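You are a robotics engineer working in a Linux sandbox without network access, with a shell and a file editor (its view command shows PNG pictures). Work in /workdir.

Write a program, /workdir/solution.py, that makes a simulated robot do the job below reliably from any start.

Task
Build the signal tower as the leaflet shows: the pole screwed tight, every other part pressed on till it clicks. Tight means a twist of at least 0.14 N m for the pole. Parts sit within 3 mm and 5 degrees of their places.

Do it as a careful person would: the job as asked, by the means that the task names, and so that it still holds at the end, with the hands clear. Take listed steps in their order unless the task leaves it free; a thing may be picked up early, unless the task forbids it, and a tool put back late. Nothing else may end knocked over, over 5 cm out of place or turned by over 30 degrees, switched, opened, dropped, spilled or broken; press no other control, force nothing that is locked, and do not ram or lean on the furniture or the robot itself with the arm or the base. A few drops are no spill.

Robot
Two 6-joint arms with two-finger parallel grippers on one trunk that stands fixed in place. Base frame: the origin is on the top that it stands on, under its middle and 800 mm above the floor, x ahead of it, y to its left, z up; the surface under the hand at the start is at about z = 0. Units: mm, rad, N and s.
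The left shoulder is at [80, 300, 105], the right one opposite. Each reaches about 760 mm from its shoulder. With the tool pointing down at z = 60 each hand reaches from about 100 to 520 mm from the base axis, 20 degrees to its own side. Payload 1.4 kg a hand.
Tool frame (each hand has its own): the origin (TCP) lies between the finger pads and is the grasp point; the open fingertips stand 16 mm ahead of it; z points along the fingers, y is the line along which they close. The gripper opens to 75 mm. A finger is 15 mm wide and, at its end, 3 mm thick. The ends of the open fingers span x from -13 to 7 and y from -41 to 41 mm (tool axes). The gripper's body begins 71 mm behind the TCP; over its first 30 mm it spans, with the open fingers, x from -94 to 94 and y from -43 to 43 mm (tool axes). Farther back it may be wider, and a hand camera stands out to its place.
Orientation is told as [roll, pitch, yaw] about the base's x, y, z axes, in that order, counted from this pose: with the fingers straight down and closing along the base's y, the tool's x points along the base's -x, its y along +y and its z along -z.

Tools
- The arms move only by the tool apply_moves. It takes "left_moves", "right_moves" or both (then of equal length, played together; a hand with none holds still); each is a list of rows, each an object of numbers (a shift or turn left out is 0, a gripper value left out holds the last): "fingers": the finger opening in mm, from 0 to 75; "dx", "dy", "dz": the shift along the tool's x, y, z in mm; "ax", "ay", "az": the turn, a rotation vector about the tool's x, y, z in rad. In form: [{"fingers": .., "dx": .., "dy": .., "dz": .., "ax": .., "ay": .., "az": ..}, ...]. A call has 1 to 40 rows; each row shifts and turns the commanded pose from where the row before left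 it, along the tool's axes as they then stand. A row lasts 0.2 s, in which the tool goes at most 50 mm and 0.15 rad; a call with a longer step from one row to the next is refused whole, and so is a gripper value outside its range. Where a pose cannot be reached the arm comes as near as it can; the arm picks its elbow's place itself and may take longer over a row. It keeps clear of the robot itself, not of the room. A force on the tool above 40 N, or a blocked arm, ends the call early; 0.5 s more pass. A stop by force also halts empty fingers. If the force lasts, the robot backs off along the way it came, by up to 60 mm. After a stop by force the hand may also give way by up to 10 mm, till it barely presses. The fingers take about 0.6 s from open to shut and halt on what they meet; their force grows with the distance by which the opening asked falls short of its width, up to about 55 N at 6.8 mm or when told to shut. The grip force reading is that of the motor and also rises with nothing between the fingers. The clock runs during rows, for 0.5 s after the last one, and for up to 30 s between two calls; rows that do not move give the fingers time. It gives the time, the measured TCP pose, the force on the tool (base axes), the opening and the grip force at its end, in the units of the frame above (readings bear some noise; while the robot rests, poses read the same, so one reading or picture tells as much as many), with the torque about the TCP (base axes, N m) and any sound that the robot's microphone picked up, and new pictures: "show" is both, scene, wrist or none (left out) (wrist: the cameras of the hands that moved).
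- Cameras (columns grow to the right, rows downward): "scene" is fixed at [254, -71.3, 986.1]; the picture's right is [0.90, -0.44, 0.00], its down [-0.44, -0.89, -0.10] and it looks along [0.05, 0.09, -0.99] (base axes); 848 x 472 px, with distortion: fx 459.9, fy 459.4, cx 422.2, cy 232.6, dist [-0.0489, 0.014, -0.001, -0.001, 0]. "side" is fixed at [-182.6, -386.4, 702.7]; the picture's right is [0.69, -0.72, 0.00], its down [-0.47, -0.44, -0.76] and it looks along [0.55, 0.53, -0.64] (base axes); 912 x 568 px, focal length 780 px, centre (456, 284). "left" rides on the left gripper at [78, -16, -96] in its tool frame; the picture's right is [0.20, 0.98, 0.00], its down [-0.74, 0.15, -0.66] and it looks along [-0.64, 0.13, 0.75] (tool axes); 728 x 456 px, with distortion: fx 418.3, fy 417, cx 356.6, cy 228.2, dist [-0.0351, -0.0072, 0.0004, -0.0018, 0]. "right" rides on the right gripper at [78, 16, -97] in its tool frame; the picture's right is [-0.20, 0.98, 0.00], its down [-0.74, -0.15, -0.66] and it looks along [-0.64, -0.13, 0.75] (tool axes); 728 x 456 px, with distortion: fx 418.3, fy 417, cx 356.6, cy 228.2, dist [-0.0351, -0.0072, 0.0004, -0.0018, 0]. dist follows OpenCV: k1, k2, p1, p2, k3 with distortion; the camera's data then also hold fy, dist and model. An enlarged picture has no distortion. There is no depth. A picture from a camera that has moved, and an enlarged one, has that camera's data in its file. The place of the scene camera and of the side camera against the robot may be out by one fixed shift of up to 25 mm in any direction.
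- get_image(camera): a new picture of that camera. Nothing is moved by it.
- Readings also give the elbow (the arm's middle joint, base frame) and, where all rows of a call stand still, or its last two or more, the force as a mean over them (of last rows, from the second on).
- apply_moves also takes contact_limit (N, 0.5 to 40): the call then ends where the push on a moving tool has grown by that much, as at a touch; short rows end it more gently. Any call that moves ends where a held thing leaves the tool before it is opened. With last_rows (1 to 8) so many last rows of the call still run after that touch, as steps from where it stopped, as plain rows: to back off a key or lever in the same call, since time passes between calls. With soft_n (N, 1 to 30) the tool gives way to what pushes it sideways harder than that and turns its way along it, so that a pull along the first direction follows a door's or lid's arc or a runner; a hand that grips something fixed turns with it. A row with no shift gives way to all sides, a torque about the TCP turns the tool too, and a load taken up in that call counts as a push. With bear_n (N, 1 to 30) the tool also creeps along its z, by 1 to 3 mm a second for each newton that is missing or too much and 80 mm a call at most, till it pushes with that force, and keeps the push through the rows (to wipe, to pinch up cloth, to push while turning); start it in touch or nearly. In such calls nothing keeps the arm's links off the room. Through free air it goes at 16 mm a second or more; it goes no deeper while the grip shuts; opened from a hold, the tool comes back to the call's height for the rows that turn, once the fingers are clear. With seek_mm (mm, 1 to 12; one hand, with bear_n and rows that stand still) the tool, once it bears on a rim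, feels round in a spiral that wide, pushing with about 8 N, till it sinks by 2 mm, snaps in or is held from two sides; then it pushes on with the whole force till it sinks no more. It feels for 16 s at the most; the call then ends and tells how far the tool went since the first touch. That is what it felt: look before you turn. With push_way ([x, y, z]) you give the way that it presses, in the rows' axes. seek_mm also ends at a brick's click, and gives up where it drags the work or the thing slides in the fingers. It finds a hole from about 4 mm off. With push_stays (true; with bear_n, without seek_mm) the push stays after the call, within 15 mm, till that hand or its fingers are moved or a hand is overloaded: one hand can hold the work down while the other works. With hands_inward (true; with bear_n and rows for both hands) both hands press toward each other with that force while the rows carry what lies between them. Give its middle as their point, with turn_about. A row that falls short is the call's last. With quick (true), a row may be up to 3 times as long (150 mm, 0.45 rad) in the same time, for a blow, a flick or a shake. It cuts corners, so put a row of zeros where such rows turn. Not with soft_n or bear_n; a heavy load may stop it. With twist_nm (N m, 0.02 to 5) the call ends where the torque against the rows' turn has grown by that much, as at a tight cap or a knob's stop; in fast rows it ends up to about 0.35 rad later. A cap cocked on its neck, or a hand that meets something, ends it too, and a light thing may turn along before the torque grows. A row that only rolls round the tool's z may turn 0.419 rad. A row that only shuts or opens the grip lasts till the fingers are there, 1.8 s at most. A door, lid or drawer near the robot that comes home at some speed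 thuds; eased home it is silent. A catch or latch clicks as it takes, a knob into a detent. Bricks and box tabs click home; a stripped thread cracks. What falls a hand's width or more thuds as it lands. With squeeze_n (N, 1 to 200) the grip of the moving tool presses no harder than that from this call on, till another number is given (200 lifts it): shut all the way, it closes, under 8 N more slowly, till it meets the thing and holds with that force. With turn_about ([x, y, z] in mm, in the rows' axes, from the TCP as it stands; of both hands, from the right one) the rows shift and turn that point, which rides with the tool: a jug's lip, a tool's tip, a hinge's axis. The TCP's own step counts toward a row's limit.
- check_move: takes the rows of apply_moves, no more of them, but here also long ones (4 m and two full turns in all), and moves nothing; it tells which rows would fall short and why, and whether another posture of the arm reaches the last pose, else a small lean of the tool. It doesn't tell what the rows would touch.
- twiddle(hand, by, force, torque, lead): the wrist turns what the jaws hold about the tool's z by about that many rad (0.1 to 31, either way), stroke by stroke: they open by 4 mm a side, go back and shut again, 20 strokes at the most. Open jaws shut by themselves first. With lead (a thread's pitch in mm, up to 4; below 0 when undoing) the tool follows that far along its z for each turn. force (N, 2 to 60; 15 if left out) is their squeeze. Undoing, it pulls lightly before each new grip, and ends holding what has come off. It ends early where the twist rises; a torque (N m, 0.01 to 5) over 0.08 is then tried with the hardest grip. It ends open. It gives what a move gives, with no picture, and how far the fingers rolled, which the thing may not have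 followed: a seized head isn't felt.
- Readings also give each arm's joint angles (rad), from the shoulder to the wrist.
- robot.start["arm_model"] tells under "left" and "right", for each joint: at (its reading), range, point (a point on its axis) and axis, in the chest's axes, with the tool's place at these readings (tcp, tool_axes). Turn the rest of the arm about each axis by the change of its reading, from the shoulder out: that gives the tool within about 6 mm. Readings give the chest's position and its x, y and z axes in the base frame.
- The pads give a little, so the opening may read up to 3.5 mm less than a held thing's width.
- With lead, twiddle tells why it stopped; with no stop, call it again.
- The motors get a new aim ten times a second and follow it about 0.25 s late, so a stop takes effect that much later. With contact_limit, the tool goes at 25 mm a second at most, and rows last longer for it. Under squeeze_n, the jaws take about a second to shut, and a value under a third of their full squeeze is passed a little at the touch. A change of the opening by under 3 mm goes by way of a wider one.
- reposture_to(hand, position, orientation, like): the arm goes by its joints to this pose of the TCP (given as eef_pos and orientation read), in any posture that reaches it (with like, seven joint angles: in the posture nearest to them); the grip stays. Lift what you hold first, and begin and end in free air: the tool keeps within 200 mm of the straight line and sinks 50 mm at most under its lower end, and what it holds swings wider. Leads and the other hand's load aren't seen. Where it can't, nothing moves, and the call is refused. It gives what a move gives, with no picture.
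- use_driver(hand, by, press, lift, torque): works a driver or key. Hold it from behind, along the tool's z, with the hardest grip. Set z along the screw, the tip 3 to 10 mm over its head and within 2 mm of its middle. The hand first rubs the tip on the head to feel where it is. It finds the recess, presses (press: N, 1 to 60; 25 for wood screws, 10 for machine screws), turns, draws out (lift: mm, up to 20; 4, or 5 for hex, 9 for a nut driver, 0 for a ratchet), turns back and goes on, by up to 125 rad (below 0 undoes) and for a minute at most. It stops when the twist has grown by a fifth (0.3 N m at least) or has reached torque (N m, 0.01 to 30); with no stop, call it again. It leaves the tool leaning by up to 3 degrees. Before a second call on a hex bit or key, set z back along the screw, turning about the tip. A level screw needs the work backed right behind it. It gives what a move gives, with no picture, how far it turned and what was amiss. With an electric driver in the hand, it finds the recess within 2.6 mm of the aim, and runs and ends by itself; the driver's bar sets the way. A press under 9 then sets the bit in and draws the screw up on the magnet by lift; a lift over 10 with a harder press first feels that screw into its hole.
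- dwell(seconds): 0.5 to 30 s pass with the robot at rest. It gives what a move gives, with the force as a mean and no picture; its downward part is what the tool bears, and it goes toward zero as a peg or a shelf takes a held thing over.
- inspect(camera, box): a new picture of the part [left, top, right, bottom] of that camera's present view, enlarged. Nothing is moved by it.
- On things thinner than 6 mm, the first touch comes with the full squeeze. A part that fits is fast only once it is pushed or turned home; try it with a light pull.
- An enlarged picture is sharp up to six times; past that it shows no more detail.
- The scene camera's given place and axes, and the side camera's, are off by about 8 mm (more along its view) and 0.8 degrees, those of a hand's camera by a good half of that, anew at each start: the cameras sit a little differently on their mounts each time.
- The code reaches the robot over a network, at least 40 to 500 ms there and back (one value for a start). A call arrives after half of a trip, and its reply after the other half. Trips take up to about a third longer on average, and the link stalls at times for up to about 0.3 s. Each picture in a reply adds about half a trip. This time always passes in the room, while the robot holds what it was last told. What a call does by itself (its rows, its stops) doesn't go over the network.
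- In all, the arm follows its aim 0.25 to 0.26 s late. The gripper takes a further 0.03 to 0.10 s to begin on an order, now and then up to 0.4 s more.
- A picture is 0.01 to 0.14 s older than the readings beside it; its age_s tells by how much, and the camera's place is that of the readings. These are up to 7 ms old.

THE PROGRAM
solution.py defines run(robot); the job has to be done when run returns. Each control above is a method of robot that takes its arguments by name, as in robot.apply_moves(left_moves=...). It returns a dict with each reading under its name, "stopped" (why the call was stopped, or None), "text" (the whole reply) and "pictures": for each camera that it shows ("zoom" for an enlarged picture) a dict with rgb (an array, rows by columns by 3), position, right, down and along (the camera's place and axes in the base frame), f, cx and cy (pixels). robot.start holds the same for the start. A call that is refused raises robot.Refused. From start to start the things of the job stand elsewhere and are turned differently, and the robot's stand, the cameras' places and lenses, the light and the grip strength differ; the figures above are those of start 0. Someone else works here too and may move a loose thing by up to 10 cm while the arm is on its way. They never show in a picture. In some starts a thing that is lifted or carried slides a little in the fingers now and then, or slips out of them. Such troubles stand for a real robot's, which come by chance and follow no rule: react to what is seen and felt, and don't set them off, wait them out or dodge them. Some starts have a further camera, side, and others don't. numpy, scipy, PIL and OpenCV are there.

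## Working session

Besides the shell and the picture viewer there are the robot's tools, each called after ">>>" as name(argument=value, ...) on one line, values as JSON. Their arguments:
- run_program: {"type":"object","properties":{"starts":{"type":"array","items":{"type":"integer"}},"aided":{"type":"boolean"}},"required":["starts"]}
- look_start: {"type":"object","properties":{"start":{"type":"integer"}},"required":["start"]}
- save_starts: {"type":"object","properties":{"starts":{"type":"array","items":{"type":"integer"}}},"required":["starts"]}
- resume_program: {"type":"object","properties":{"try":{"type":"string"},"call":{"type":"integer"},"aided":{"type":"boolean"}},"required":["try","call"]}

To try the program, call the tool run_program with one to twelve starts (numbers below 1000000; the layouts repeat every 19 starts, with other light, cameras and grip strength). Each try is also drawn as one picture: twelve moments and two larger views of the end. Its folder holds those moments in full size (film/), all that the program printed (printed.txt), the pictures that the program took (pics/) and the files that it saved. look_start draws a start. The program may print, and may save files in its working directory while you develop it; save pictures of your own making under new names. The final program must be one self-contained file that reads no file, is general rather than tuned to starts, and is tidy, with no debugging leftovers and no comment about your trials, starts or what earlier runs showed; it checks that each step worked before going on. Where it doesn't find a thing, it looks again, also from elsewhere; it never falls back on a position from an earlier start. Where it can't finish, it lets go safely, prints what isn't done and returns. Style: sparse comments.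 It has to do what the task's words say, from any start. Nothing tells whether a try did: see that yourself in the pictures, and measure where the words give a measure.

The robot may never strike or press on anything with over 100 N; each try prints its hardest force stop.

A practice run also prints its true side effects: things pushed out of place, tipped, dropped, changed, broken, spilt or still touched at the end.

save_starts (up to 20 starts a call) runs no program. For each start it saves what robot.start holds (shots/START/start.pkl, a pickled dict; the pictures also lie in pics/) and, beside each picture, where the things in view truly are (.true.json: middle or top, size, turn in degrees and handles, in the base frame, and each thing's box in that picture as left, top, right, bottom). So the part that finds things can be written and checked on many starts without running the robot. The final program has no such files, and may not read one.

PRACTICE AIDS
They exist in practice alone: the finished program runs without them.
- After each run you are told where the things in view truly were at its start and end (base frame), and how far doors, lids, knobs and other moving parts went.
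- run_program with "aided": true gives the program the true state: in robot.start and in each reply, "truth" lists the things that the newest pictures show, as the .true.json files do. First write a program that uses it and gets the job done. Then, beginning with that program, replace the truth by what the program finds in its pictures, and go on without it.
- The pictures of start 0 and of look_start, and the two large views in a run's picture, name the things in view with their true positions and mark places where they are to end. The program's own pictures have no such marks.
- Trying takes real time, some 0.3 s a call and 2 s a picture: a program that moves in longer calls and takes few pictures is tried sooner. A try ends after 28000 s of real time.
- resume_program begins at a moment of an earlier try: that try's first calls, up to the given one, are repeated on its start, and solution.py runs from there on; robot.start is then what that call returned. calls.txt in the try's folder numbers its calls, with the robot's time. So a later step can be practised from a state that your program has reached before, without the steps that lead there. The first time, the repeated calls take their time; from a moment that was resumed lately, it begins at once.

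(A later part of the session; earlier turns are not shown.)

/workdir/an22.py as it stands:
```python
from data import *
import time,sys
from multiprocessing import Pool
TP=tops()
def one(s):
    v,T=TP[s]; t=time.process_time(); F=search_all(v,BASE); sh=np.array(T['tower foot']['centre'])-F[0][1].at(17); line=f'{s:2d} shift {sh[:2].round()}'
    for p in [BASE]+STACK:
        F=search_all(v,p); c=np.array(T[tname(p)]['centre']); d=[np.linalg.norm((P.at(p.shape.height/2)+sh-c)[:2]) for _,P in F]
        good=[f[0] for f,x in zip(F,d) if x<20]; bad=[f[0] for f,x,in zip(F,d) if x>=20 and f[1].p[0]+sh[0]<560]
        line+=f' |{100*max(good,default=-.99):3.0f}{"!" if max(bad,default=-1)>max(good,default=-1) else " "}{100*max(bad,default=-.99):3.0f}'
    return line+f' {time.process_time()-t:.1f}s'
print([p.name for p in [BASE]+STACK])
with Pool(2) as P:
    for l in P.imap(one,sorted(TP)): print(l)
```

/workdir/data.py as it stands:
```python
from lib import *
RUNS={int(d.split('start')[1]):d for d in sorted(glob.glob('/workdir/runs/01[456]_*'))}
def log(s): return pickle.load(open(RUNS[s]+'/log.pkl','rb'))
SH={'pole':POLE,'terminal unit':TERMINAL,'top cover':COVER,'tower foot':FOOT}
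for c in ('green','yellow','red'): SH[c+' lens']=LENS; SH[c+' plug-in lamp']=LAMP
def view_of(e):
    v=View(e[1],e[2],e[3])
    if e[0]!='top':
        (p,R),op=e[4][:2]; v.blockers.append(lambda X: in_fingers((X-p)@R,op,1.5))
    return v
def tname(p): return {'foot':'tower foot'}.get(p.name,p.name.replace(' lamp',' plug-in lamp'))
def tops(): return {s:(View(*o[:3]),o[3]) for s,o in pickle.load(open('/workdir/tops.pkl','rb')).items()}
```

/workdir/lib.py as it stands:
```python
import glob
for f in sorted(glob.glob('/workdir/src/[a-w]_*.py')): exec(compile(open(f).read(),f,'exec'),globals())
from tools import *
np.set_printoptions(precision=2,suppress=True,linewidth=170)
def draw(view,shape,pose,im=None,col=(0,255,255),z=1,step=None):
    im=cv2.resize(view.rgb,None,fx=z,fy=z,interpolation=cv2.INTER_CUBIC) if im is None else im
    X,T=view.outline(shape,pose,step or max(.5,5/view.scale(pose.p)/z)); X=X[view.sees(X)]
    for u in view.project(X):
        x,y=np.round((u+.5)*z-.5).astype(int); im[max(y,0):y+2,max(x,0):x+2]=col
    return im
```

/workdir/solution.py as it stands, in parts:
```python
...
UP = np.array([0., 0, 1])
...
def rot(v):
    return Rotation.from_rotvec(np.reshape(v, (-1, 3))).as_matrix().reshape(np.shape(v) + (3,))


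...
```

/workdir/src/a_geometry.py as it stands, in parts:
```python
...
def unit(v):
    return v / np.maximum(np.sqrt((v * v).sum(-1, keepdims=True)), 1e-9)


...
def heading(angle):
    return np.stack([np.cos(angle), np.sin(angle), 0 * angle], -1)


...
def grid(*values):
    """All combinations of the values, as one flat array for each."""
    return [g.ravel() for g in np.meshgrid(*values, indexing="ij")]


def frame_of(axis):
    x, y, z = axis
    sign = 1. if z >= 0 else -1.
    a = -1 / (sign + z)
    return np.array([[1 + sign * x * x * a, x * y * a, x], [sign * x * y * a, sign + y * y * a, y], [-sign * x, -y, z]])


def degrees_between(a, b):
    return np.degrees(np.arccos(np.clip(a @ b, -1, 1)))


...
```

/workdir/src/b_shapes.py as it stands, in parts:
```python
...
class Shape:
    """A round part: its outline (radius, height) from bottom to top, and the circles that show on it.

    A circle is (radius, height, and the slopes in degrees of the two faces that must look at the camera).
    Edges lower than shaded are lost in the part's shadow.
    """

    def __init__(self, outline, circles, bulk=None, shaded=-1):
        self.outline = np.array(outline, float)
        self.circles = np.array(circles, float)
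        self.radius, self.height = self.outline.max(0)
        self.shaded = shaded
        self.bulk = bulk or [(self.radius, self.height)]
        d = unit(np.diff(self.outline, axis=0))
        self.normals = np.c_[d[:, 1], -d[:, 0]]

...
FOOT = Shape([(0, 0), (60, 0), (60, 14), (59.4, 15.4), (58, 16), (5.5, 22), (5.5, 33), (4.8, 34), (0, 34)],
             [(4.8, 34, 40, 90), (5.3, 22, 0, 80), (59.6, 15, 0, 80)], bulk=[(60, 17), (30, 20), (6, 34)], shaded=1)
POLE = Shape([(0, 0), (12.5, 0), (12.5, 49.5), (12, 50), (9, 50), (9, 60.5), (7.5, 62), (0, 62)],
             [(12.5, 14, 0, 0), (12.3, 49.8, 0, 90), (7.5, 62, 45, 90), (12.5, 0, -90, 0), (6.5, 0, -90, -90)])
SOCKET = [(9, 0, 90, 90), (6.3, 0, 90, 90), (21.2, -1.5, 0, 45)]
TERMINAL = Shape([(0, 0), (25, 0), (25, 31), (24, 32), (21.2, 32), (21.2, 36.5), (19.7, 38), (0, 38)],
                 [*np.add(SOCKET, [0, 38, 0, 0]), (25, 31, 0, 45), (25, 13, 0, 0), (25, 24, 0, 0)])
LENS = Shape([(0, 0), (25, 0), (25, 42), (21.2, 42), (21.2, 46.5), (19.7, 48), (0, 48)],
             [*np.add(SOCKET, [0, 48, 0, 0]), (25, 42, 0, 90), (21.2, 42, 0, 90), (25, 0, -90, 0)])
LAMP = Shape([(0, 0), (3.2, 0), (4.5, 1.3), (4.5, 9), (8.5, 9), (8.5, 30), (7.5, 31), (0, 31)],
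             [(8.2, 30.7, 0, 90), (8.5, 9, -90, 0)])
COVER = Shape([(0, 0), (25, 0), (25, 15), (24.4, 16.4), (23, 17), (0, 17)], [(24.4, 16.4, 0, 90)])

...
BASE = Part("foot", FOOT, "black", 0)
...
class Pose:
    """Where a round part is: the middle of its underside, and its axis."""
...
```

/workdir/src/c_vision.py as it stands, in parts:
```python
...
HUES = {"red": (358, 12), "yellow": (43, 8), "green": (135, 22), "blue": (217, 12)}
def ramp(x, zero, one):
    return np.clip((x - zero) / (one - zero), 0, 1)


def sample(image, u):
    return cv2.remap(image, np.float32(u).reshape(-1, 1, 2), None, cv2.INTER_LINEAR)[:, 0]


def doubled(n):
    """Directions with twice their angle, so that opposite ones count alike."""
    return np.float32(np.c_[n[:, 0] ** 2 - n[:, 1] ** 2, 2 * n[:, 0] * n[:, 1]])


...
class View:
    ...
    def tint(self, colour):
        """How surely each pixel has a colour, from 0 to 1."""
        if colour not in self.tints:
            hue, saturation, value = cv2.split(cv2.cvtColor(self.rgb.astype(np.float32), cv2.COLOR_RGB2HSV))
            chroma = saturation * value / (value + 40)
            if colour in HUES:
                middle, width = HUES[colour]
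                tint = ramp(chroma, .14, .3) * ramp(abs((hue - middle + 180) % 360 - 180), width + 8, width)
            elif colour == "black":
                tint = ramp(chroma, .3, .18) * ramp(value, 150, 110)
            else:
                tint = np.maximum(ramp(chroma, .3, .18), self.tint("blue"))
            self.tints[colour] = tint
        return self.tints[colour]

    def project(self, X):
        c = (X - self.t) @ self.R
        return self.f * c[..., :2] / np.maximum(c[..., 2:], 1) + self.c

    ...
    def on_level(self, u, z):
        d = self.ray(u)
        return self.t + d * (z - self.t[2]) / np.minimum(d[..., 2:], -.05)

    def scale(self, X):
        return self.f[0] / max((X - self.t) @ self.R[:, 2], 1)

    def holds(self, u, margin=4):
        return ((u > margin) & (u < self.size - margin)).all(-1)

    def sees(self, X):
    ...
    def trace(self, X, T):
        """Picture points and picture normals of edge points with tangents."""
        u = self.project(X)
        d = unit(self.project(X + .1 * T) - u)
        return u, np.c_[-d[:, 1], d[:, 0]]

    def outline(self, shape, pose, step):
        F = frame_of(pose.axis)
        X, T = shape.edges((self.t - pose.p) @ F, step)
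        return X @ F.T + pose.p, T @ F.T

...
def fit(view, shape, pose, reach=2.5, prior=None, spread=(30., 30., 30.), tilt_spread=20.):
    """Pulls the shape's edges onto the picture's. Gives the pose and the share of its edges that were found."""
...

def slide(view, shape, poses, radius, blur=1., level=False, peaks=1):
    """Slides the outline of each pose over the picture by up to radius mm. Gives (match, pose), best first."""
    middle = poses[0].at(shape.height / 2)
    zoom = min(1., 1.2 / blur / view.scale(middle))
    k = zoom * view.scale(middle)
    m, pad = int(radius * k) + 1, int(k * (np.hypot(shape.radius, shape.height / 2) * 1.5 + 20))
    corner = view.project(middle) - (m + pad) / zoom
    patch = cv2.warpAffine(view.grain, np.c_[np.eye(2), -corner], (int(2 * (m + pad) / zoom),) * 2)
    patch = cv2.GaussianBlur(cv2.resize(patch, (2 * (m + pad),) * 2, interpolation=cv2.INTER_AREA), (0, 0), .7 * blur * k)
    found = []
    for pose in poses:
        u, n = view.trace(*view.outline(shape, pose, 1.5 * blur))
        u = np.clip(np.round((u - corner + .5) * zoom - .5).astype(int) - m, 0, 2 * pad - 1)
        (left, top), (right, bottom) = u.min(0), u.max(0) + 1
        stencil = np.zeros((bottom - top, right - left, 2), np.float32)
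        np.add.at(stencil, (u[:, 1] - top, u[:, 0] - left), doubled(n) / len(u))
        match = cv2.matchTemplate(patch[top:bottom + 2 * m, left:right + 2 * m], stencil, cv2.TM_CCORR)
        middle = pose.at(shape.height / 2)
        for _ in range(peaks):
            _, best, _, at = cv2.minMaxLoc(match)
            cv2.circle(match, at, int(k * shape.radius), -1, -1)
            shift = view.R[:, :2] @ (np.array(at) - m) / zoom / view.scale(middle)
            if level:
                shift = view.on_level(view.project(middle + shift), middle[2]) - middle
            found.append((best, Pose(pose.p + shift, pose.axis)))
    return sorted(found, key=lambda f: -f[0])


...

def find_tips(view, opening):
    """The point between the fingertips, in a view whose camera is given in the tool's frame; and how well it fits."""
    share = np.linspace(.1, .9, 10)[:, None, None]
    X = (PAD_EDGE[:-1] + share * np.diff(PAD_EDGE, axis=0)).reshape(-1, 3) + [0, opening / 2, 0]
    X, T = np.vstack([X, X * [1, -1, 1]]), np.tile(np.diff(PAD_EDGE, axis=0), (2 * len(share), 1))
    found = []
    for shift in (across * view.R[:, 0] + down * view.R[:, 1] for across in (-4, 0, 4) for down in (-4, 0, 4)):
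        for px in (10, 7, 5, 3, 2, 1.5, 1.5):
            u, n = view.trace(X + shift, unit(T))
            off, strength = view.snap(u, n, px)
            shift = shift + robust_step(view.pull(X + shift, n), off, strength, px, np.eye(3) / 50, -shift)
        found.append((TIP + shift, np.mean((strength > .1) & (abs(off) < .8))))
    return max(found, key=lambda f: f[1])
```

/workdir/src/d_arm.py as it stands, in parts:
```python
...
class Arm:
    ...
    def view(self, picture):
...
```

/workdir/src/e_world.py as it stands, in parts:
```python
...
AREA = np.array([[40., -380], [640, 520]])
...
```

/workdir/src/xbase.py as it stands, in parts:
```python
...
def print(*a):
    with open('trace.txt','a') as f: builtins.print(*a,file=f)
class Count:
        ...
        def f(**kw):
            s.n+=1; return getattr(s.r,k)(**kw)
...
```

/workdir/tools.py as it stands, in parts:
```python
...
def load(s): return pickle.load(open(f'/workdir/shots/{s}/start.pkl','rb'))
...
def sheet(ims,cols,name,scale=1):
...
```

View /workdir/v/crops.png

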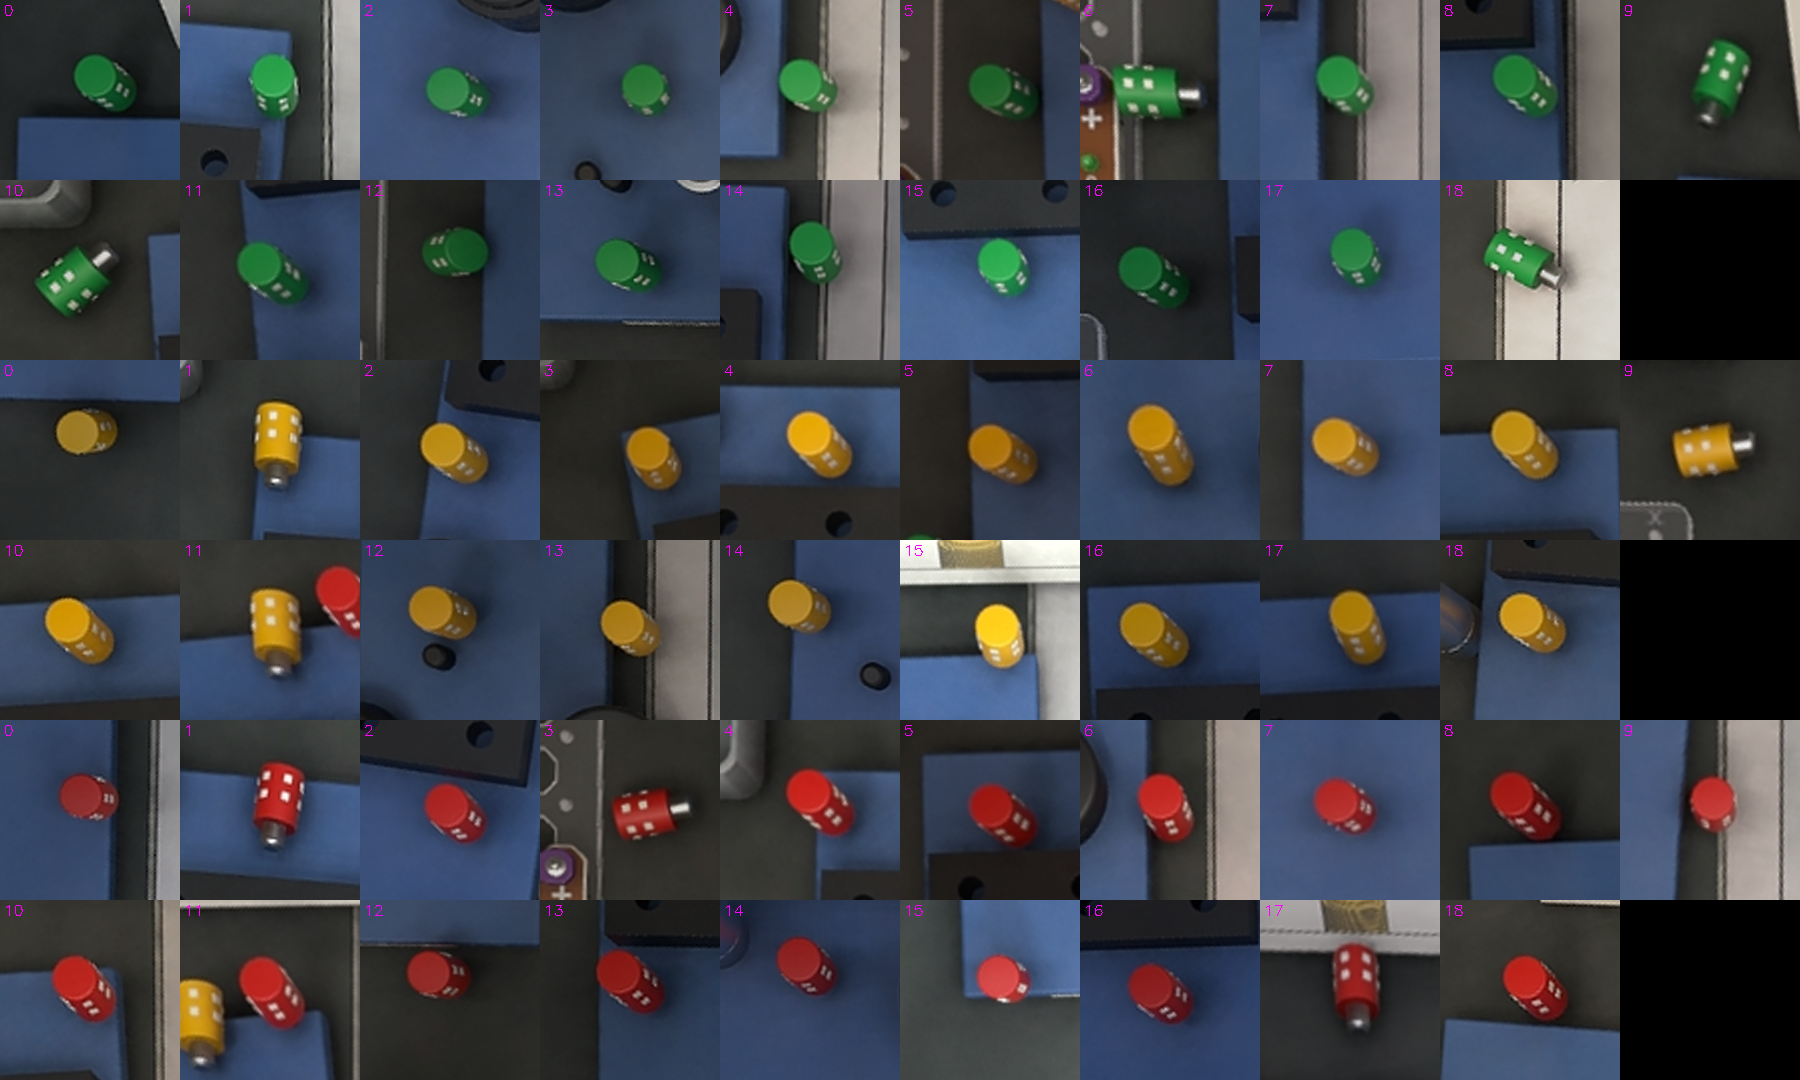

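```bash
cd /workdir && export OMP_NUM_THREADS=1 OPENBLAS_NUM_THREADS=1 && python3 - <<'EOF'
import re
s=open('src/c_vision.py').read()
a=s.index('def slide('); b=s.index('def find_tips')
new='''def sketch(view, part, pose, step):
    """What a part should look like: edge points with their normals, and (colour, weight, points) for its faces."""
    shape, F, k = part.shape, frame_of(pose.axis), view.scale(pose.p)
    X, T = view.outline(shape, pose, step)
    body = view.project(X[(X - pose.p) @ pose.axis > shape.bare])
    rim = body[np.argmax(heading(np.arange(0, 6.28, .2))[:, :2] @ body.T, 1)]
    middle, facing = rim.mean(0), unit(view.t - pose.p) @ pose.axis
    faces = [(part.colour, .6, np.vstack([middle + share * (rim - middle) for share in (.4, .6, .8)]))]
    if part.colour in HUES:
        faces.append((part.colour, -.5, rim + 3.5 * k * unit(rim - middle)))
    if part.colour == "black" and shape is not FOOT and facing > .3:
        ring = view.project(pose.at(shape.height) + 7.6 * heading(np.arange(0, 6.28, .2)) @ F.T)
        faces.append(("brass", .3 if shape is TERMINAL else -.3, ring))
    if shape is POLE and abs(facing) < .6:
        height, across = grid(np.arange(3, 49, step), (-8, -4, 4, 8))
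        sheen = pose.at(height[:, None]) + across[:, None] * unit(np.cross(view.t - pose.p, pose.axis))
        X, T = np.vstack([X, sheen]), np.vstack([T, 0 * sheen + pose.axis])
    return X, *view.trace(X, T), faces


def likeness(view, part, pose):
    """How well the picture shows that part in that pose, up to 1."""
    X, u, n, faces = sketch(view, part, pose, max(.7, 3 / view.scale(pose.p)))
    seen = view.sees(X)
    if seen.sum() < max(12, .3 * len(X)):
        return 0.
    score = np.mean([(sample(view.grain, u + s * n) * doubled(n)).sum(1) for s in (-.5, .5)], 0)[seen].mean()
    return score + sum(weight * sample(view.tint(colour), at).mean() - max(weight, 0) for colour, weight, at in faces)


def slide(view, part, poses, radius, level=False, peaks=1):
    """Slides the sketch of each pose over the picture by up to radius mm. Gives (match, pose), best first."""
    shape = part.shape
    middle = poses[0].at(shape.height / 2)
    zoom = min(1., 1.2 / view.scale(middle))
    k = zoom * view.scale(middle)
    m, pad = int(radius * k) + 1, int(k * (np.hypot(shape.radius, shape.height / 2) * 1.5 + 20))
    corner = view.project(middle) - (m + pad) / zoom
    colours = [part.colour, "brass"] if part.colour == "black" else [part.colour]
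    patch = np.dstack([cv2.warpAffine(layer, np.c_[np.eye(2), -corner], (int(2 * (m + pad) / zoom),) * 2)
                       for layer in (view.grain, *map(view.tint, colours))])
    patch = cv2.GaussianBlur(cv2.resize(patch, (2 * (m + pad),) * 2, interpolation=cv2.INTER_AREA), (0, 0), .7 * k)
    found = []
    for pose in poses:
        _, u, n, faces = sketch(view, part, pose, 1.5)
        marks = [(u, slice(2), doubled(n))] + [(at, 2 + colours.index(colour), weight / 2) for colour, weight, at in faces]
        stencil = np.zeros((2 * pad, 2 * pad, patch.shape[2]), np.float32)
        for at, layer, value in marks:
            column, row = np.clip(np.round((at - corner + .5) * zoom - .5).astype(int) - m, 0, 2 * pad - 1).T
            np.add.at(stencil[..., layer], (row, column), value / len(at))
        x, y, w, h = cv2.boundingRect(np.uint8(stencil.any(2)))
        match = cv2.matchTemplate(patch[y:y + h + 2 * m, x:x + w + 2 * m], stencil[y:y + h, x:x + w], cv2.TM_CCORR)
        match -= sum(max(weight, 0) / 2 for _, weight, _ in faces)
        middle = pose.at(shape.height / 2)
        for _ in range(peaks):
            _, best, _, at = cv2.minMaxLoc(match)
            cv2.circle(match, at, int(k * shape.radius), -9, -1)
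            shift = view.R[:, :2] @ (np.array(at) - m) / zoom / view.scale(middle)
            if level:
                shift = view.on_level(view.project(middle + shift), middle[2]) - middle
            found.append((best, Pose(pose.p + shift, pose.axis)))
    return sorted(found, key=lambda f: -f[0])


def refind(view, part, pose, radius, depths=(0.,), **prior):
    """Finds a part that is within radius mm of pose and turned about alike."""
    sight = unit(pose.p - view.t)
    starts = slide(view, part, [Pose(pose.p + d * sight, pose.axis) for d in depths], radius)
    return max((fit(view, part.shape, start, **prior) for _, start in starts[:2]), key=lambda f: f[1])


def resting(shape, spot, tilts):
    """Poses with the part's middle over a spot, tipped by these angles in all directions."""
    poses = []
    for tilt in np.radians(tilts):
        count = max(1, round(np.sin(tilt) * (14 + shape.height / 4)))
        middle = spot + (abs(np.cos(tilt)) * shape.height / 2 + np.sin(tilt) * shape.radius) * UP
        axes = np.sin(tilt) * heading(np.arange(count) * 2 * np.pi / count) + np.cos(tilt) * UP
        poses += [Pose(middle - shape.height / 2 * axis, axis) for axis in axes]
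    return poses


def search(view, part, spots, radius, tilts, count=8):
    """Looks for a part within radius of spots on the table. Gives (likeness, pose), best first."""
    shape, starts, chosen = part.shape, [], []
    for spot in spots:
        starts += slide(view, part, resting(shape, spot, tilts), radius, level=True, peaks=1 + (radius > 50))[:12]
    for _, start in sorted(starts, key=lambda s: -s[0] - .05 * s[1].axis[2]):
        near = [c for c in chosen if np.linalg.norm(c.at(shape.height / 2) - start.at(shape.height / 2)) < 15]
        if len(chosen) < count and len(near) < (4 if len(spots) > 1 else count):
            chosen += [start] * all(degrees_between(c.axis, start.axis) > 20 for c in near)
    poses = [fit(view, shape, start, spread=(10, 10, 6), tilt_spread=1. if part is BASE else 15.)[0] for start in chosen]
    return sorted(((likeness(view, part, pose) - .1 * (pose.tilt > 120), pose) for pose in poses), key=lambda f: -f[0])


def search_all(view, part, thorough=False):
    """Looks for a part on all of the table that a picture shows."""
    shape = part.shape
    if part.colour in HUES:
        _, _, stats, middles = cv2.connectedComponentsWithStats(np.uint8(view.tint(part.colour) > .5))
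        spots = view.on_level(middles[1:], 6 + shape.height / 2)
        areas = stats[1:, cv2.CC_STAT_AREA] / np.array([view.scale(spot) for spot in spots]) ** 2
        spots, radius = spots[(areas > .7 * shape.radius ** 2) & (areas < 16 * shape.radius ** 2)], shape.radius + 2
    else:
        spots, radius = np.transpose(grid(*(np.arange(low + 75, high, 150) for low, high in AREA.T), [0])), 77
    spots[:, 2] = 0 if part is BASE else 6
    tilts = (0,) if part is BASE else (0, 30, 90, 180) if thorough else (0, 20) if part.colour == "black" else (0, 90)
    return search(view, part, spots[view.holds(view.project(spots), -60)], radius, tilts, 12)


'''
s=s[:a]+new+s[b:]
s=s.replace('''            elif colour == "black":''','''            elif colour == "brass":
                tint = ramp(self.tone[..., 0] - self.tone[..., 2], .8, 1.8)
            elif colour == "black":''')
open('src/c_vision.py','w').write(s)
s=open('src/b_shapes.py').read()
s=s.replace('bulk=None, shaded=-1):','bulk=None, shaded=-1, bare=-1):').replace("self.shaded = shaded","self.shaded, self.bare = shaded, bare")
s=s.replace("    Edges lower than shaded are lost in the part's shadow.","    Edges lower than shaded are lost in the part's shadow; lower than bare it lacks the part's colour.")
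s=s.replace("[(8.2, 30.7, 0, 90), (8.5, 9, -90, 0)])","[(8.2, 30.7, 0, 90), (8.5, 9, -90, 0)], bare=8.9)")
open('src/b_shapes.py','w').write(s)
EOF
time python3 an22.py
```

```text
['foot', 'pole', 'terminal unit', 'green lamp', 'green lens', 'yellow lamp', 'yellow lens', 'red lamp', 'red lens', 'top cover']
 0 shift [-7. -0.] | 90  24 | 60  47 | 69  34 | 75  34 | 86 -99 | 90  37 | 93   3 | 77  30 | 85 -15 | 87  65 21.4s
 1 shift [16. 17.] | 92  25 | 70  51 | 64  29 | 77  12 | 83 -99 | 70  12 | 84  21 | 62  20 | 57 -16 | 77  59 22.7s
 2 shift [-23.  10.] | 93  26 | 77  47 | 75  39 | 74  -0 | 50 -99 | 89  51 | 87   3 | 87  28 | 81 -15 | 92  55 29.5s
 3 shift [-12.   7.] | 95  23 | 67  48 | 73  29 | 61   3 | 72 -99 | 89  43 | 85  -6 | 41  27 | 82 -18 | 91  67 30.6s
 4 shift [ 19. -12.] | 92  25 | 51  47 | 66  44 | 58   8 | 80 -99 | 90  18 | 78  11 | 86  24 | 60 -14 | 98  55 34.3s
 5 shift [ 1. 25.] | 94  27 | 70  59 | 69  30 | 64  43 | 61 -99 | 85  14 | 84 -99 | 84  32 | 83 -19 | 74  57 34.0s
 6 shift [15.  2.] | 95  26 | 61  48 | 68  38 | 28  -0 | 83 -99 | 89  33 | 83   4 | 85  30 | 87 -10 | 98  65 35.8s
 7 shift [ -3. -10.] | 94  26 | 66  48 | 60  30 | 57  16 | 76 -99 | 88  12 | 87 -99 | 80  27 | 77 -13 | 79  46 32.9s
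 8 shift [-16.  -1.] | 92  25 | 68  46 | 61  37 | 79   8 | 79 -99 | 92  14 | 87   4 | 83  23 | 81 -18 | 95  52 33.4s
 9 shift [-8. 13.] | 95  25 | 71  48 | 69  38 | 55  13 | 79 -99 | 70  16 | 60   5 | 72  18 | 63 -16 | 97  59 34.1s
10 shift [  8. -16.] | 94  24 | 67  42 | 73  37 | 46   5 | 83 -99 | 93  41 | 61  21 | 89  20 | 78 -11 | 93  63 34.7s
11 shift [  6. -11.] | 95  22 | 68  49 | 61  28 | 68  11 | 80 -99 | 66  43 | 91   4 | 82  19 | 79  -8 | 90  57 33.7s
12 shift [15. 11.] | 86  30 | 69  49 | 76  25 | 39  -0 | 74 -99 | 90  19 | 86  20 | 79  24 | 78 -17 | 80  63 32.3s
13 shift [-15. -21.] | 93  26 | 60  44 | 73  33 | 76   5 | 81 -99 | 90  18 | 66   8 | 84  18 | 80 -12 | 76  64 32.5s
14 shift [17.  1.] | 94  22 | 70  49 | 77  38 | 72  28 | 73 -99 | 89  15 | 87 -14 | 87  23 | 85 -19 | 97  67 27.7s
15 shift [ 18. -15.] | 88  21 | 54! 56 | 68  37 | 67   4 | 73 -99 | 85  65 | 90   9 | 74  34 | 72 -17 | 96  71 26.1s
16 shift [12. -6.] | 94  26 | 69  57 | 66  32 | 75  14 | 75 -99 | 90   6 | 66 -21 | 86  24 | 61 -11 | 92  61 22.1s
17 shift [16. 18.] | 89  30 | 71  45 | 55  39 | 64  13 | 79 -99 | 86   6 | 81 -20 | 60  31 | 81 -19 | 93  55 22.1s
18 shift [  7. -16.] | 93  21 | 67  43 | 65  36 | 44  14 | 83 -99 | 93  18 | 80  14 | 87  26 | 83 -16 | 98  58 27.2s
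real	5m9.931s
user	9m27.039s
sys	0m3.242s
```

```bash
cd /workdir && export OMP_NUM_THREADS=1 OPENBLAS_NUM_THREADS=1 && cat > an26.py <<'EOF'
from data import *
import time,sys
from multiprocessing import Pool
def one(s):
    L=log(s); T=L[0][4][0]; out=[]
    for p in STACK:
        E=[e for e in L if e[0]==tname(p)]; c=np.array(T[tname(p)]['centre']); row=[]
        for e in E:
            v=view_of(e); t=time.process_time()
            F=search(v,p,[c*[1,1,0]+6*UP],35,(0,30,60,90,180),8); sc,P=F[0]
            rival=max([f[0] for f in F if degrees_between(f[1].axis,P.axis)>20],default=-1)
            row.append((sc,rival,P.p,P.axis,time.process_time()-t))
        out.append((p.name,c,T[tname(p)]['tilt'],row))
    return s,out
if __name__=='__main__':
  R={}
  with Pool(2) as P:
    for s,out in P.imap(one,[int(a) for a in sys.argv[1:]] or sorted(RUNS)):
        R[s]=out; line=f'{s:2d}'
        for n,c,tilt,row in out:
            line+=f' |{tilt:3.0f}'
            for sc,rv,p,ax,t in row: line+=f" {100*sc:2.0f}/{max(100*rv,0):2.0f}{'!' if abs(degrees_between(ax,UP)-tilt)>6 else ' '}"
        print(line,flush=True)
  pickle.dump(R,open('hand.pkl','wb'))
EOF
time python3 an26.py
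```

```text
 0 |  0 73/56  62/35  |  0 74/53  82/42  |  0 85/68  66/60  |  0 80/74  79/66  |  0 88/67  88/67  |  0 90/83  84/70  |  0 86/67  78/47  |  0 52/35  73/29  |  0 88/78  87/77 
 1 |  0 76/56  47/30  | 19 73/45  38/33! |  0 79/61  67/41  |  0 83/36  72/30  | 90 76/60  76/69  |  0 89/37  86/46  | 90 72/54  61/60  | 16 55/43! 21/19! | 20 61/55! 53/43!
 2 |  0 66/60  61/32  |  0 78/59  82/50  |  0 81/73  78/44  | 18 52/40! 19/ 7! |  0 89/69  77/51  |  0 89/84  86/69  |  0 87/69  70/47  |  0 86/40  87/46  |  0 92/81  81/79 
 3 |  0 70/45  54/25  |  0 79/61  79/40  |  0 85/63  74/43  |  0 79/40  51/22  |  0 90/70  83/58  |  0 81/40  70/41  | 90 71/54  70/47  |  0 82/75  75/58  |  0 89/84  84/79 
 4 | 90 68/44  52/52  |  0 69/45  76/34  |  0 74/52  66/59  |  0 84/37  48/24  |  0 90/71  69/63  |  0 90/54  89/51  |  0 85/68  69/47  | 15 53/43! 24/19! |  0 94/88  78/75 
 5 |  0 74/64  62/30  |  0 71/51  80/40  |  0 84/54  70/52  | 90 45/42  74/31  |  0 87/73  80/51  |  0 87/81  77/44  |  0 82/59  70/31  |  0 54/30  46/28  | 24 77/75! 73/61!
 6 |  0 66/46  45/29  |  0 75/52  78/40  | 77 66/32  44/40! |  0 44/29  62/19  |  0 87/63  81/47  |  0 88/52  67/36  |  0 83/56  81/61  |  0 87/81  80/68  |  0 91/86  86/85 
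 7 |  0 69/52  39/37! | 19 41/37! 41/26! |  0 77/52  71/50  |  0 63/11  73/20  |  0 89/65  76/54  | 15 52/41! 48/46! |  0 89/67  78/54  |  0 82/74  79/56  | 21 78/61  85/74 
 8 |  0 77/62  74/39  | 27 30/28! 46/31! |  0 79/55  72/44  |  0 83/45  76/37  |  0 90/67  74/52  |  0 89/84  76/60  |  0 83/71  70/61  |  0 84/77  78/62  |  0 93/84  79/79!
 9 | 90 77/42  78/50  |  0 77/54  39/36! | 90 68/50  64/63  |  0 74/67  68/31  | 90 70/52  74/57  | 90 64/37  83/60  |  0 82/62  78/62  | 15 56/40! 33/21! |  3 89/86  87/85 
10 | 90 58/35  57/35  |  0 76/56  81/43  | 90 74/50  65/43  |  0 77/74  75/44  |  0 93/79  71/46  | 18 49/45! 49/36! |  0 86/73  75/42  |  0 83/74  80/65  |  0 86/73  81/76 
11 |  0 76/66  61/36  |  0 73/53  81/51  |  0 79/57  69/57  |  0 83/76  67/45  | 90 77/59  73/70  |  0 92/52  82/42  |  0 86/61  70/57  |  0 85/80  82/63  |  0 90/84  79/75!
12 |  0 69/40  49/34  |  0 80/64  83/54  | 48 71/58! 36/36! |  0 37/35  26/22  |  0 91/65  86/51  |  0 89/83  82/57  |  0 86/67  80/52  |  0 77/53  71/21  | 21 85/53  82/76 
13 |  0 72/67  73/28  |  0 73/53  78/49  |  0 81/61  77/53  |  0 84/53  77/34  |  0 87/72  79/57  | 21 62/41  44/39  |  0 88/73  74/49  |  0 85/71  80/53  | 20 35/17! 20/ 8!
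14 |  0 56/36  32/30! |  0 27/21! 23/20! |  0 -22/ 0! -31/ 0! |  0 61/24  20/12! |  0 90/69  88/58  |  0 87/49  84/62  |  0 32/27! 13/ 1! |  0 24/22! -27/ 0! |  0 92/83  92/80 
15 | 89 53/49  39/34! |  0 79/51  23/22! |  0 78/63  75/56  |  0 80/74  76/56  |  0 84/52  66/41  |  0 91/86  79/61  |  0 84/70  85/56  |  0 86/33  86/43  |  0 86/59! 80/56!
16 | 90 |  0 70/56  81/43  |  0 75/66! 58/56! |  0 74/64  66/48  |  0 90/72  76/47  | 90 50/30  73/33  |  0 89/66  72/59  | 90 50/24  27/18  |  0 92/85  85/83 
17 |  0 74/48  77/46  | 27 31/31! 41/28! |  0 82/67  78/43  |  0 68/49  65/25  |  0 91/72  83/56  |  0 91/46  89/49  | 90 77/56  76/70  |  0 49/35  31/19  |  0 92/87  88/80 
18 |  0 79/45  42/33  |  0 76/54  81/47  | 90 | 17 48/40! 25/14! |  0 92/75  75/54  |  0 82/73  67/41  |  0 88/65  72/57  |  0 83/73  77/43  |  3 95/86  92/84 
real	3m12.061s
user	5m59.092s
sys	0m2.384s
```

```bash
cd /workdir && export OMP_NUM_THREADS=1 OPENBLAS_NUM_THREADS=1 && cat > an27.py <<'EOF'
from data import *
import sys
R=pickle.load(open('hand.pkl','rb')); ims=[]
for s in sorted(R):
    if s==14: continue
    L=None
    for p,(n,c,tilt,row) in zip(STACK,R[s]):
        for i,(sc,rv,pp,ax,t) in enumerate(row):
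            if (abs(degrees_between(ax,UP)-tilt)>6 or sc<.5) and str(i) in sys.argv[1]:
                L=L or log(s); v=view_of([e for e in L if e[0]==tname(p)][i]); im=draw(v,p.shape,Pose(pp,ax))
                u=v.project(c); w=im.shape[0]; x=int(np.clip(u[0]-w/2,0,im.shape[1]-w)); im=cv2.resize(im[:,x:x+w],(360,360),interpolation=cv2.INTER_AREA)
                cv2.putText(im,f'{s} {tilt:.0f} {degrees_between(ax,UP):.0f} {sc:.2f}',(3,18),0,.6,(255,0,255),2); ims.append(im)
sheet(ims[:25],5,'v/a.png')
EOF
python3 an27.py 0
```

```text
(no output)
```

View /workdir/v/a.png

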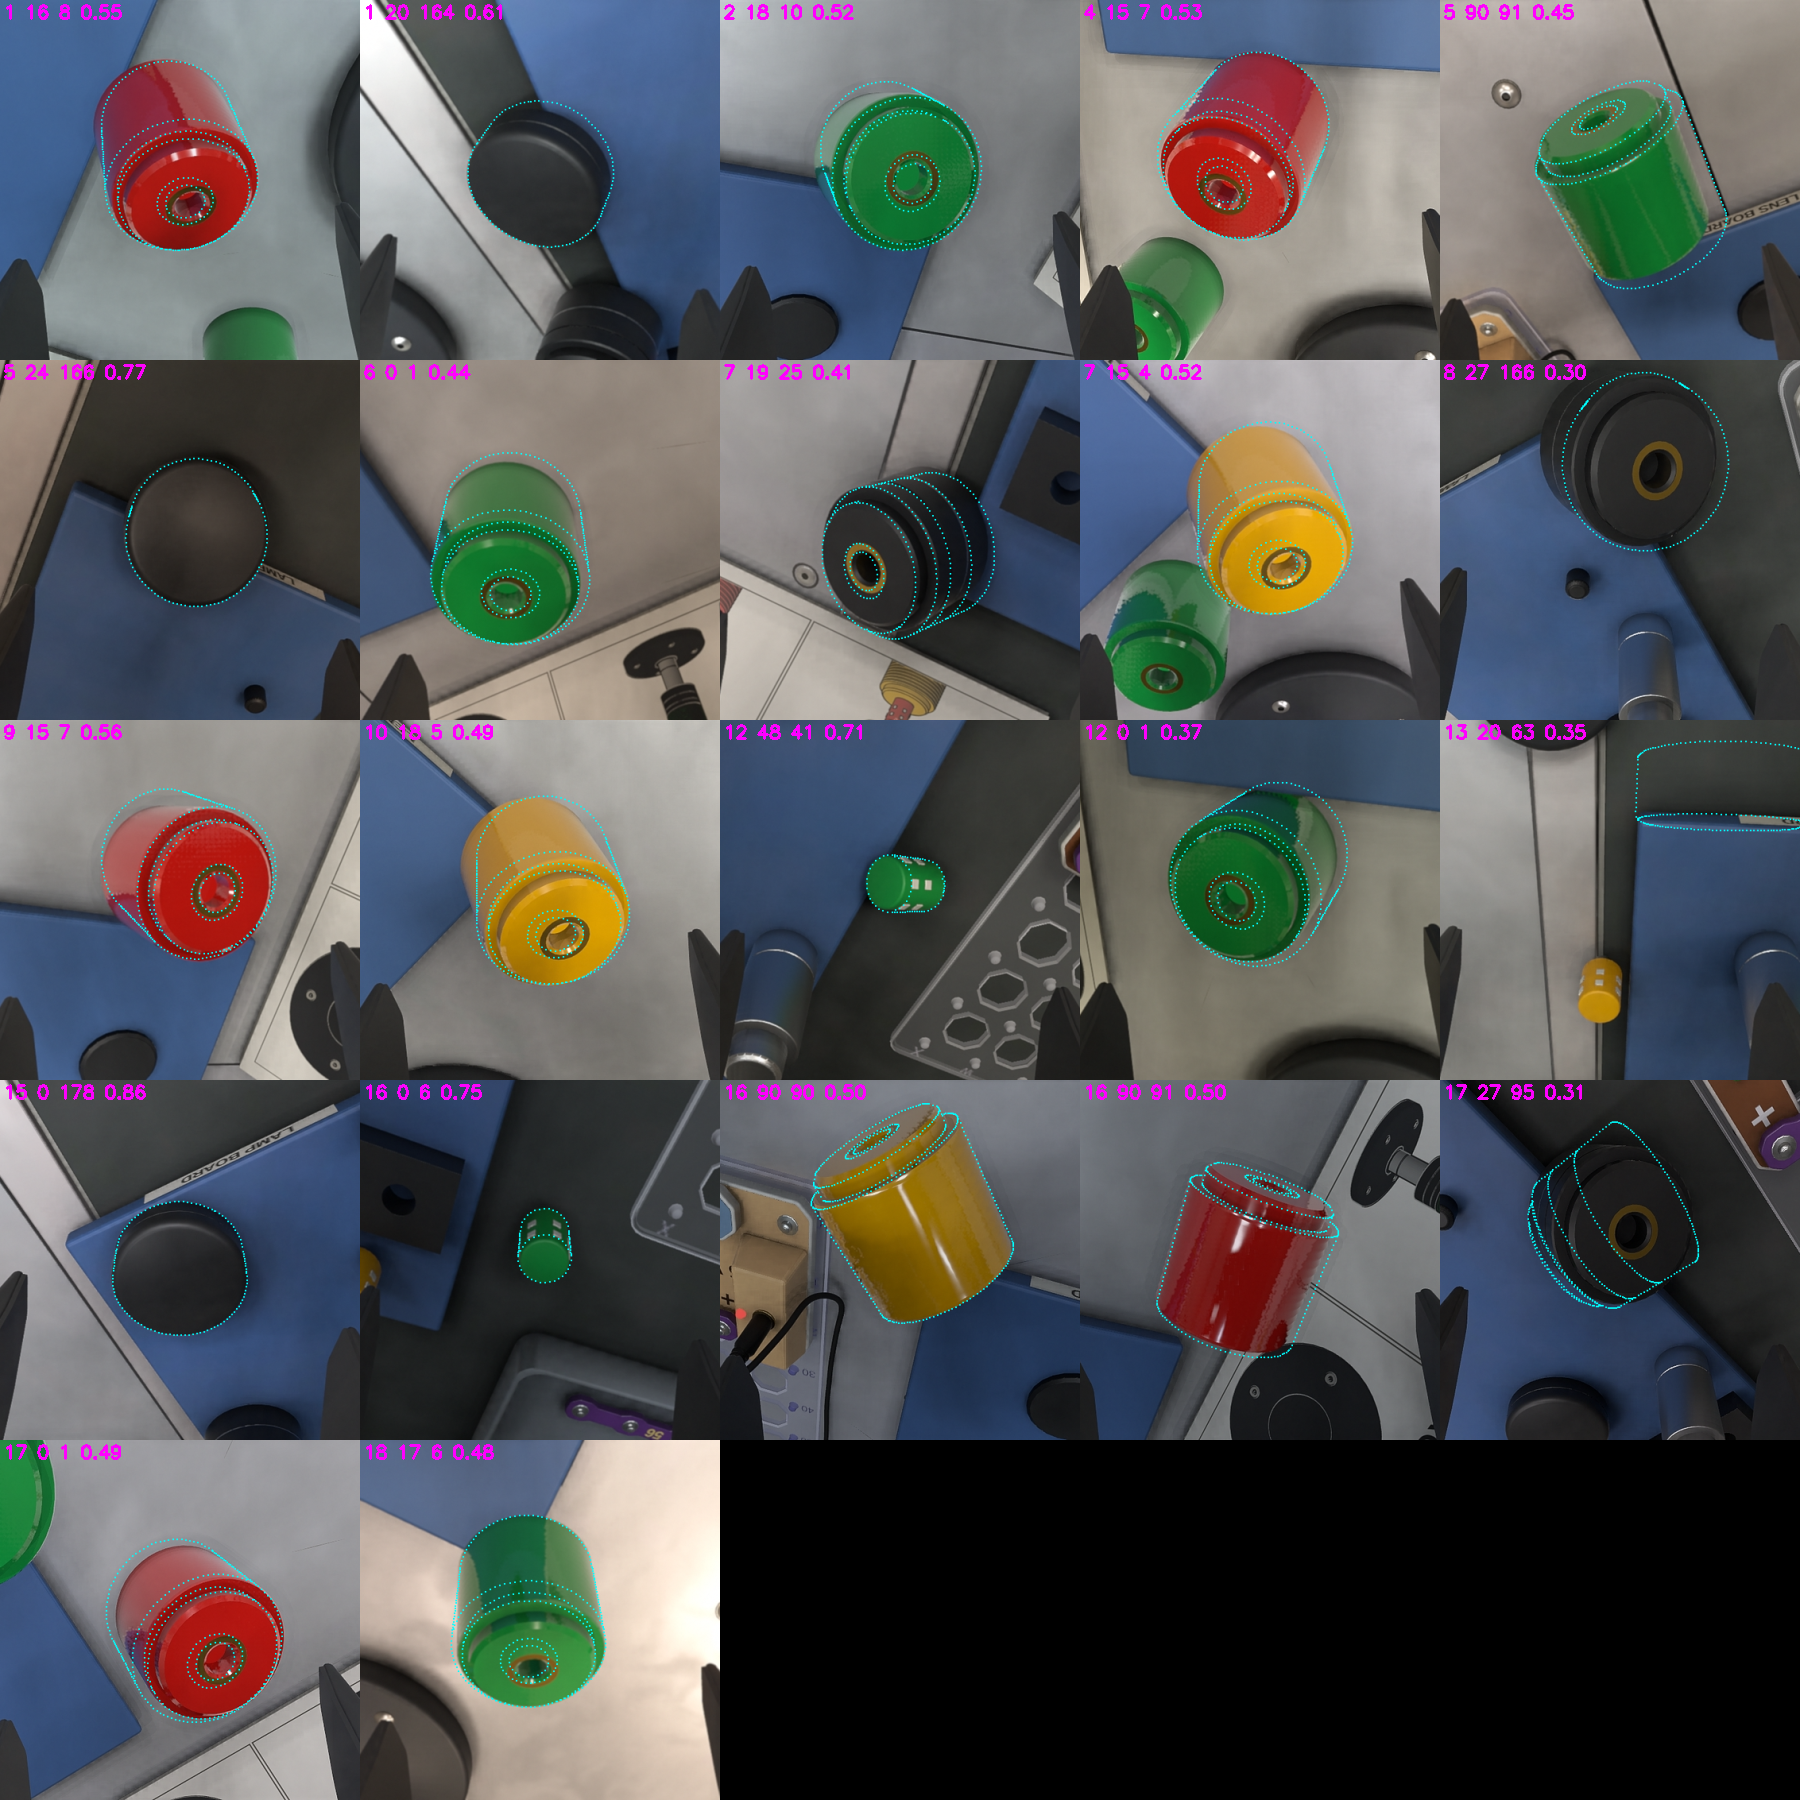

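```bash
cd /workdir && export OMP_NUM_THREADS=1 OPENBLAS_NUM_THREADS=1 && python3 - <<'EOF'
s=open('src/c_vision.py').read()
a=s.index('def search(view'); b=s.index('def search_all')
new='''def climb(view, part, pose):
    """Tips a pose and moves it along the line of sight for as long as its sketch gets better."""
    half, turn = part.shape.height / 2, .17
    for _ in range(7):
        middle = pose.at(half)
        axes = rot(turn * heading(np.arange(0, 6.2, 1.05)) @ frame_of(pose.axis).T) @ pose.axis
        nearer = [Pose(pose.p + k * turn * (view.t - middle), pose.axis) for k in (0, -.2, .2)]
        best = slide(view, part, nearer + [Pose(middle - half * axis, axis) for axis in axes], 4)[0][1]
        if best.axis is pose.axis and abs((best.p - pose.p) @ view.R[:, 2]) < .1:
            turn /= 2
        pose = best
        if turn < .04:
            break
    return pose


def search(view, part, spots, radius, tilts, count, close=False):
    """Looks for a part within radius of spots on the table. Gives (likeness, pose), best first."""
    shape, starts, chosen = part.shape, [], []
    for spot in spots:
        starts += slide(view, part, resting(shape, spot, tilts), radius, level=True, peaks=1 + (radius > 50))
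    for _, start in sorted(starts, key=lambda s: -s[0] - .05 * s[1].axis[2]):
        near = [c for c in chosen if np.linalg.norm(c.at(shape.height / 2) - start.at(shape.height / 2)) < 15]
        if len(chosen) < count and len(near) < 4:
            chosen += [start] * all(degrees_between(c.axis, start.axis) > 20 for c in near)
    if close:
        chosen += [climb(view, part, start) for start in chosen]
    poses = [fit(view, shape, start, spread=(10, 10, 6), tilt_spread=1. if part is BASE else 15.)[0] for start in chosen]
    return sorted(((likeness(view, part, pose) + .04 * pose.axis[2], pose) for pose in poses), key=lambda f: -f[0])


'''
s=s[:a]+new+s[b:]
open('src/c_vision.py','w').write(s)
s=open('src/b_shapes.py').read()
s=s.replace("(21.2, 42, 0, 90), (25, 0, -90, 0)])","(21.2, 42, 0, 90), *RECESS])").replace("[(24.4, 16.4, 0, 90)])","[(24.4, 16.4, 0, 90), *RECESS])")
s=s.replace("TERMINAL = Shape","RECESS = [(25, 0, -90, 0), (21.5, 0, -90, -90)]\nTERMINAL = Shape").replace("(25, 24, 0, 0)])","(25, 24, 0, 0),\n                  (25, 0, -90, 0), (9.3, 0, -90, -90)])")
open('src/b_shapes.py','w').write(s)
EOF
sed -i 's/35,(0,30,60,90,180),8)/35,(0,20,45,70,90,180),5,True)/' an26.py; time python3 an26.py
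```

```text
 0 |  0 77/43  67/45  |  0 78/53  86/46  |  0 89/68  70/56  |  0 84/68  83/64  |  0 92/75  93/73  |  0 94/80  88/70  |  0 90/69  82/60  |  0 89/74  77/58  |  0 92/72  91/68 
 1 |  0 80/58  51/51  | 19 86/47  83/52  |  0 83/77  71/48  |  0 87/67  76/55  | 90 77/60  76/70  |  0 93/76  90/66  | 90 72/54  62/60  | 16 88/69  65/25  | 20 82/56  83/54 
 2 |  0 70/66  65/38  |  0 82/56  86/53  |  0 85/83  83/71  | 18 84/68  63/26  |  0 93/78  81/59  |  0 93/79  90/66  |  0 91/67  75/59  |  0 90/72  91/68  |  0 96/87  86/59 
 3 |  0 74/41  58/37  |  0 83/56  83/49  |  0 89/68  78/58  |  0 83/66  66/49  |  0 94/74  87/65  |  0 93/80  74/56  | 90 71/54  70/48  |  0 86/71  79/59  |  0 93/77  89/61 
 4 | 90 69/52  58/53  |  0 73/50  80/45  |  0 80/70  70/51  |  0 88/71  74/52  |  0 95/88  73/58  |  0 94/77  93/70  |  0 90/79  73/72  | 15 86/68  77/26  |  0 98/87  82/57 
 5 |  0 78/53  72/43  |  0 75/51  84/47  |  0 88/70  74/54  | 90 76/60  75/59  |  0 92/80  84/65  |  0 91/76  81/51  |  0 91/67  75/60  |  0 89/74  86/59  | 24 96/79! 97/68!
 6 |  0 70/43  49/32  |  0 79/49  82/46  | 77 66/31  67/34  |  0 84/68  66/50  |  0 91/80  85/69  |  0 92/78  71/54  |  0 87/59  85/71  |  0 91/76  84/65  |  0 96/80  91/61 
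 7 |  0 74/48  46/45! | 19 80/33  79/38  |  0 81/64  76/52  |  0 67/47  77/48  |  0 93/83  80/63  | 15 93/76  84/36  |  0 93/78  82/61  |  0 86/71  83/59  | 21 98/66! 99/69!
 8 |  0 80/79  78/50  | 27 75/42  83/48  |  0 83/73  76/54  |  0 87/71  80/61  |  0 94/70  78/60  |  0 95/80  80/61  |  0 87/66  74/59  |  0 88/73  82/57  |  0 97/93  84/52 
 9 | 90 77/52  78/54  |  0 81/51  49/42! | 90 68/51  65/63  |  0 78/62  72/47  | 90 70/58  74/58  | 90 69/50  84/67  |  0 86/64  82/63  | 15 86/74  76/35  |  3 95/88  93/63 
10 | 90 47/43! 46/42! |  0 80/61  85/46  | 90 74/35  65/43  |  0 81/68  79/51  |  0 97/90  75/54  | 18 93/39  86/38  |  0 90/70  79/60  |  0 87/70  84/64  |  0 90/74  85/54 
11 |  0 80/66  65/46  |  0 77/55  85/48  |  0 83/60  78/55  |  0 87/71  71/55  | 90 77/62  73/70  |  0 96/78  86/61  |  0 90/66  74/60  |  0 90/75  86/62  |  0 94/80  84/57 
12 |  0 73/50  53/44  |  0 84/60  87/46  | 48 87/68  76/63  |  0 76/60  63/42  |  0 95/71  90/61  |  0 93/77  86/59  |  0 90/64  84/71  |  0 86/72  76/54  | 21 90/81  91/77 
13 |  0 77/62  77/43  |  0 77/58  82/47  |  0 85/83  81/68  |  0 88/71  81/58  |  0 92/83  83/59  | 21 91/85  91/43  |  0 92/78  78/61  |  0 89/72  84/65  | 20 35/25! 40/38!
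Still running in the background as job /tmp/bash_jobs.1000/5a5346f40938 (pid 3875).
```

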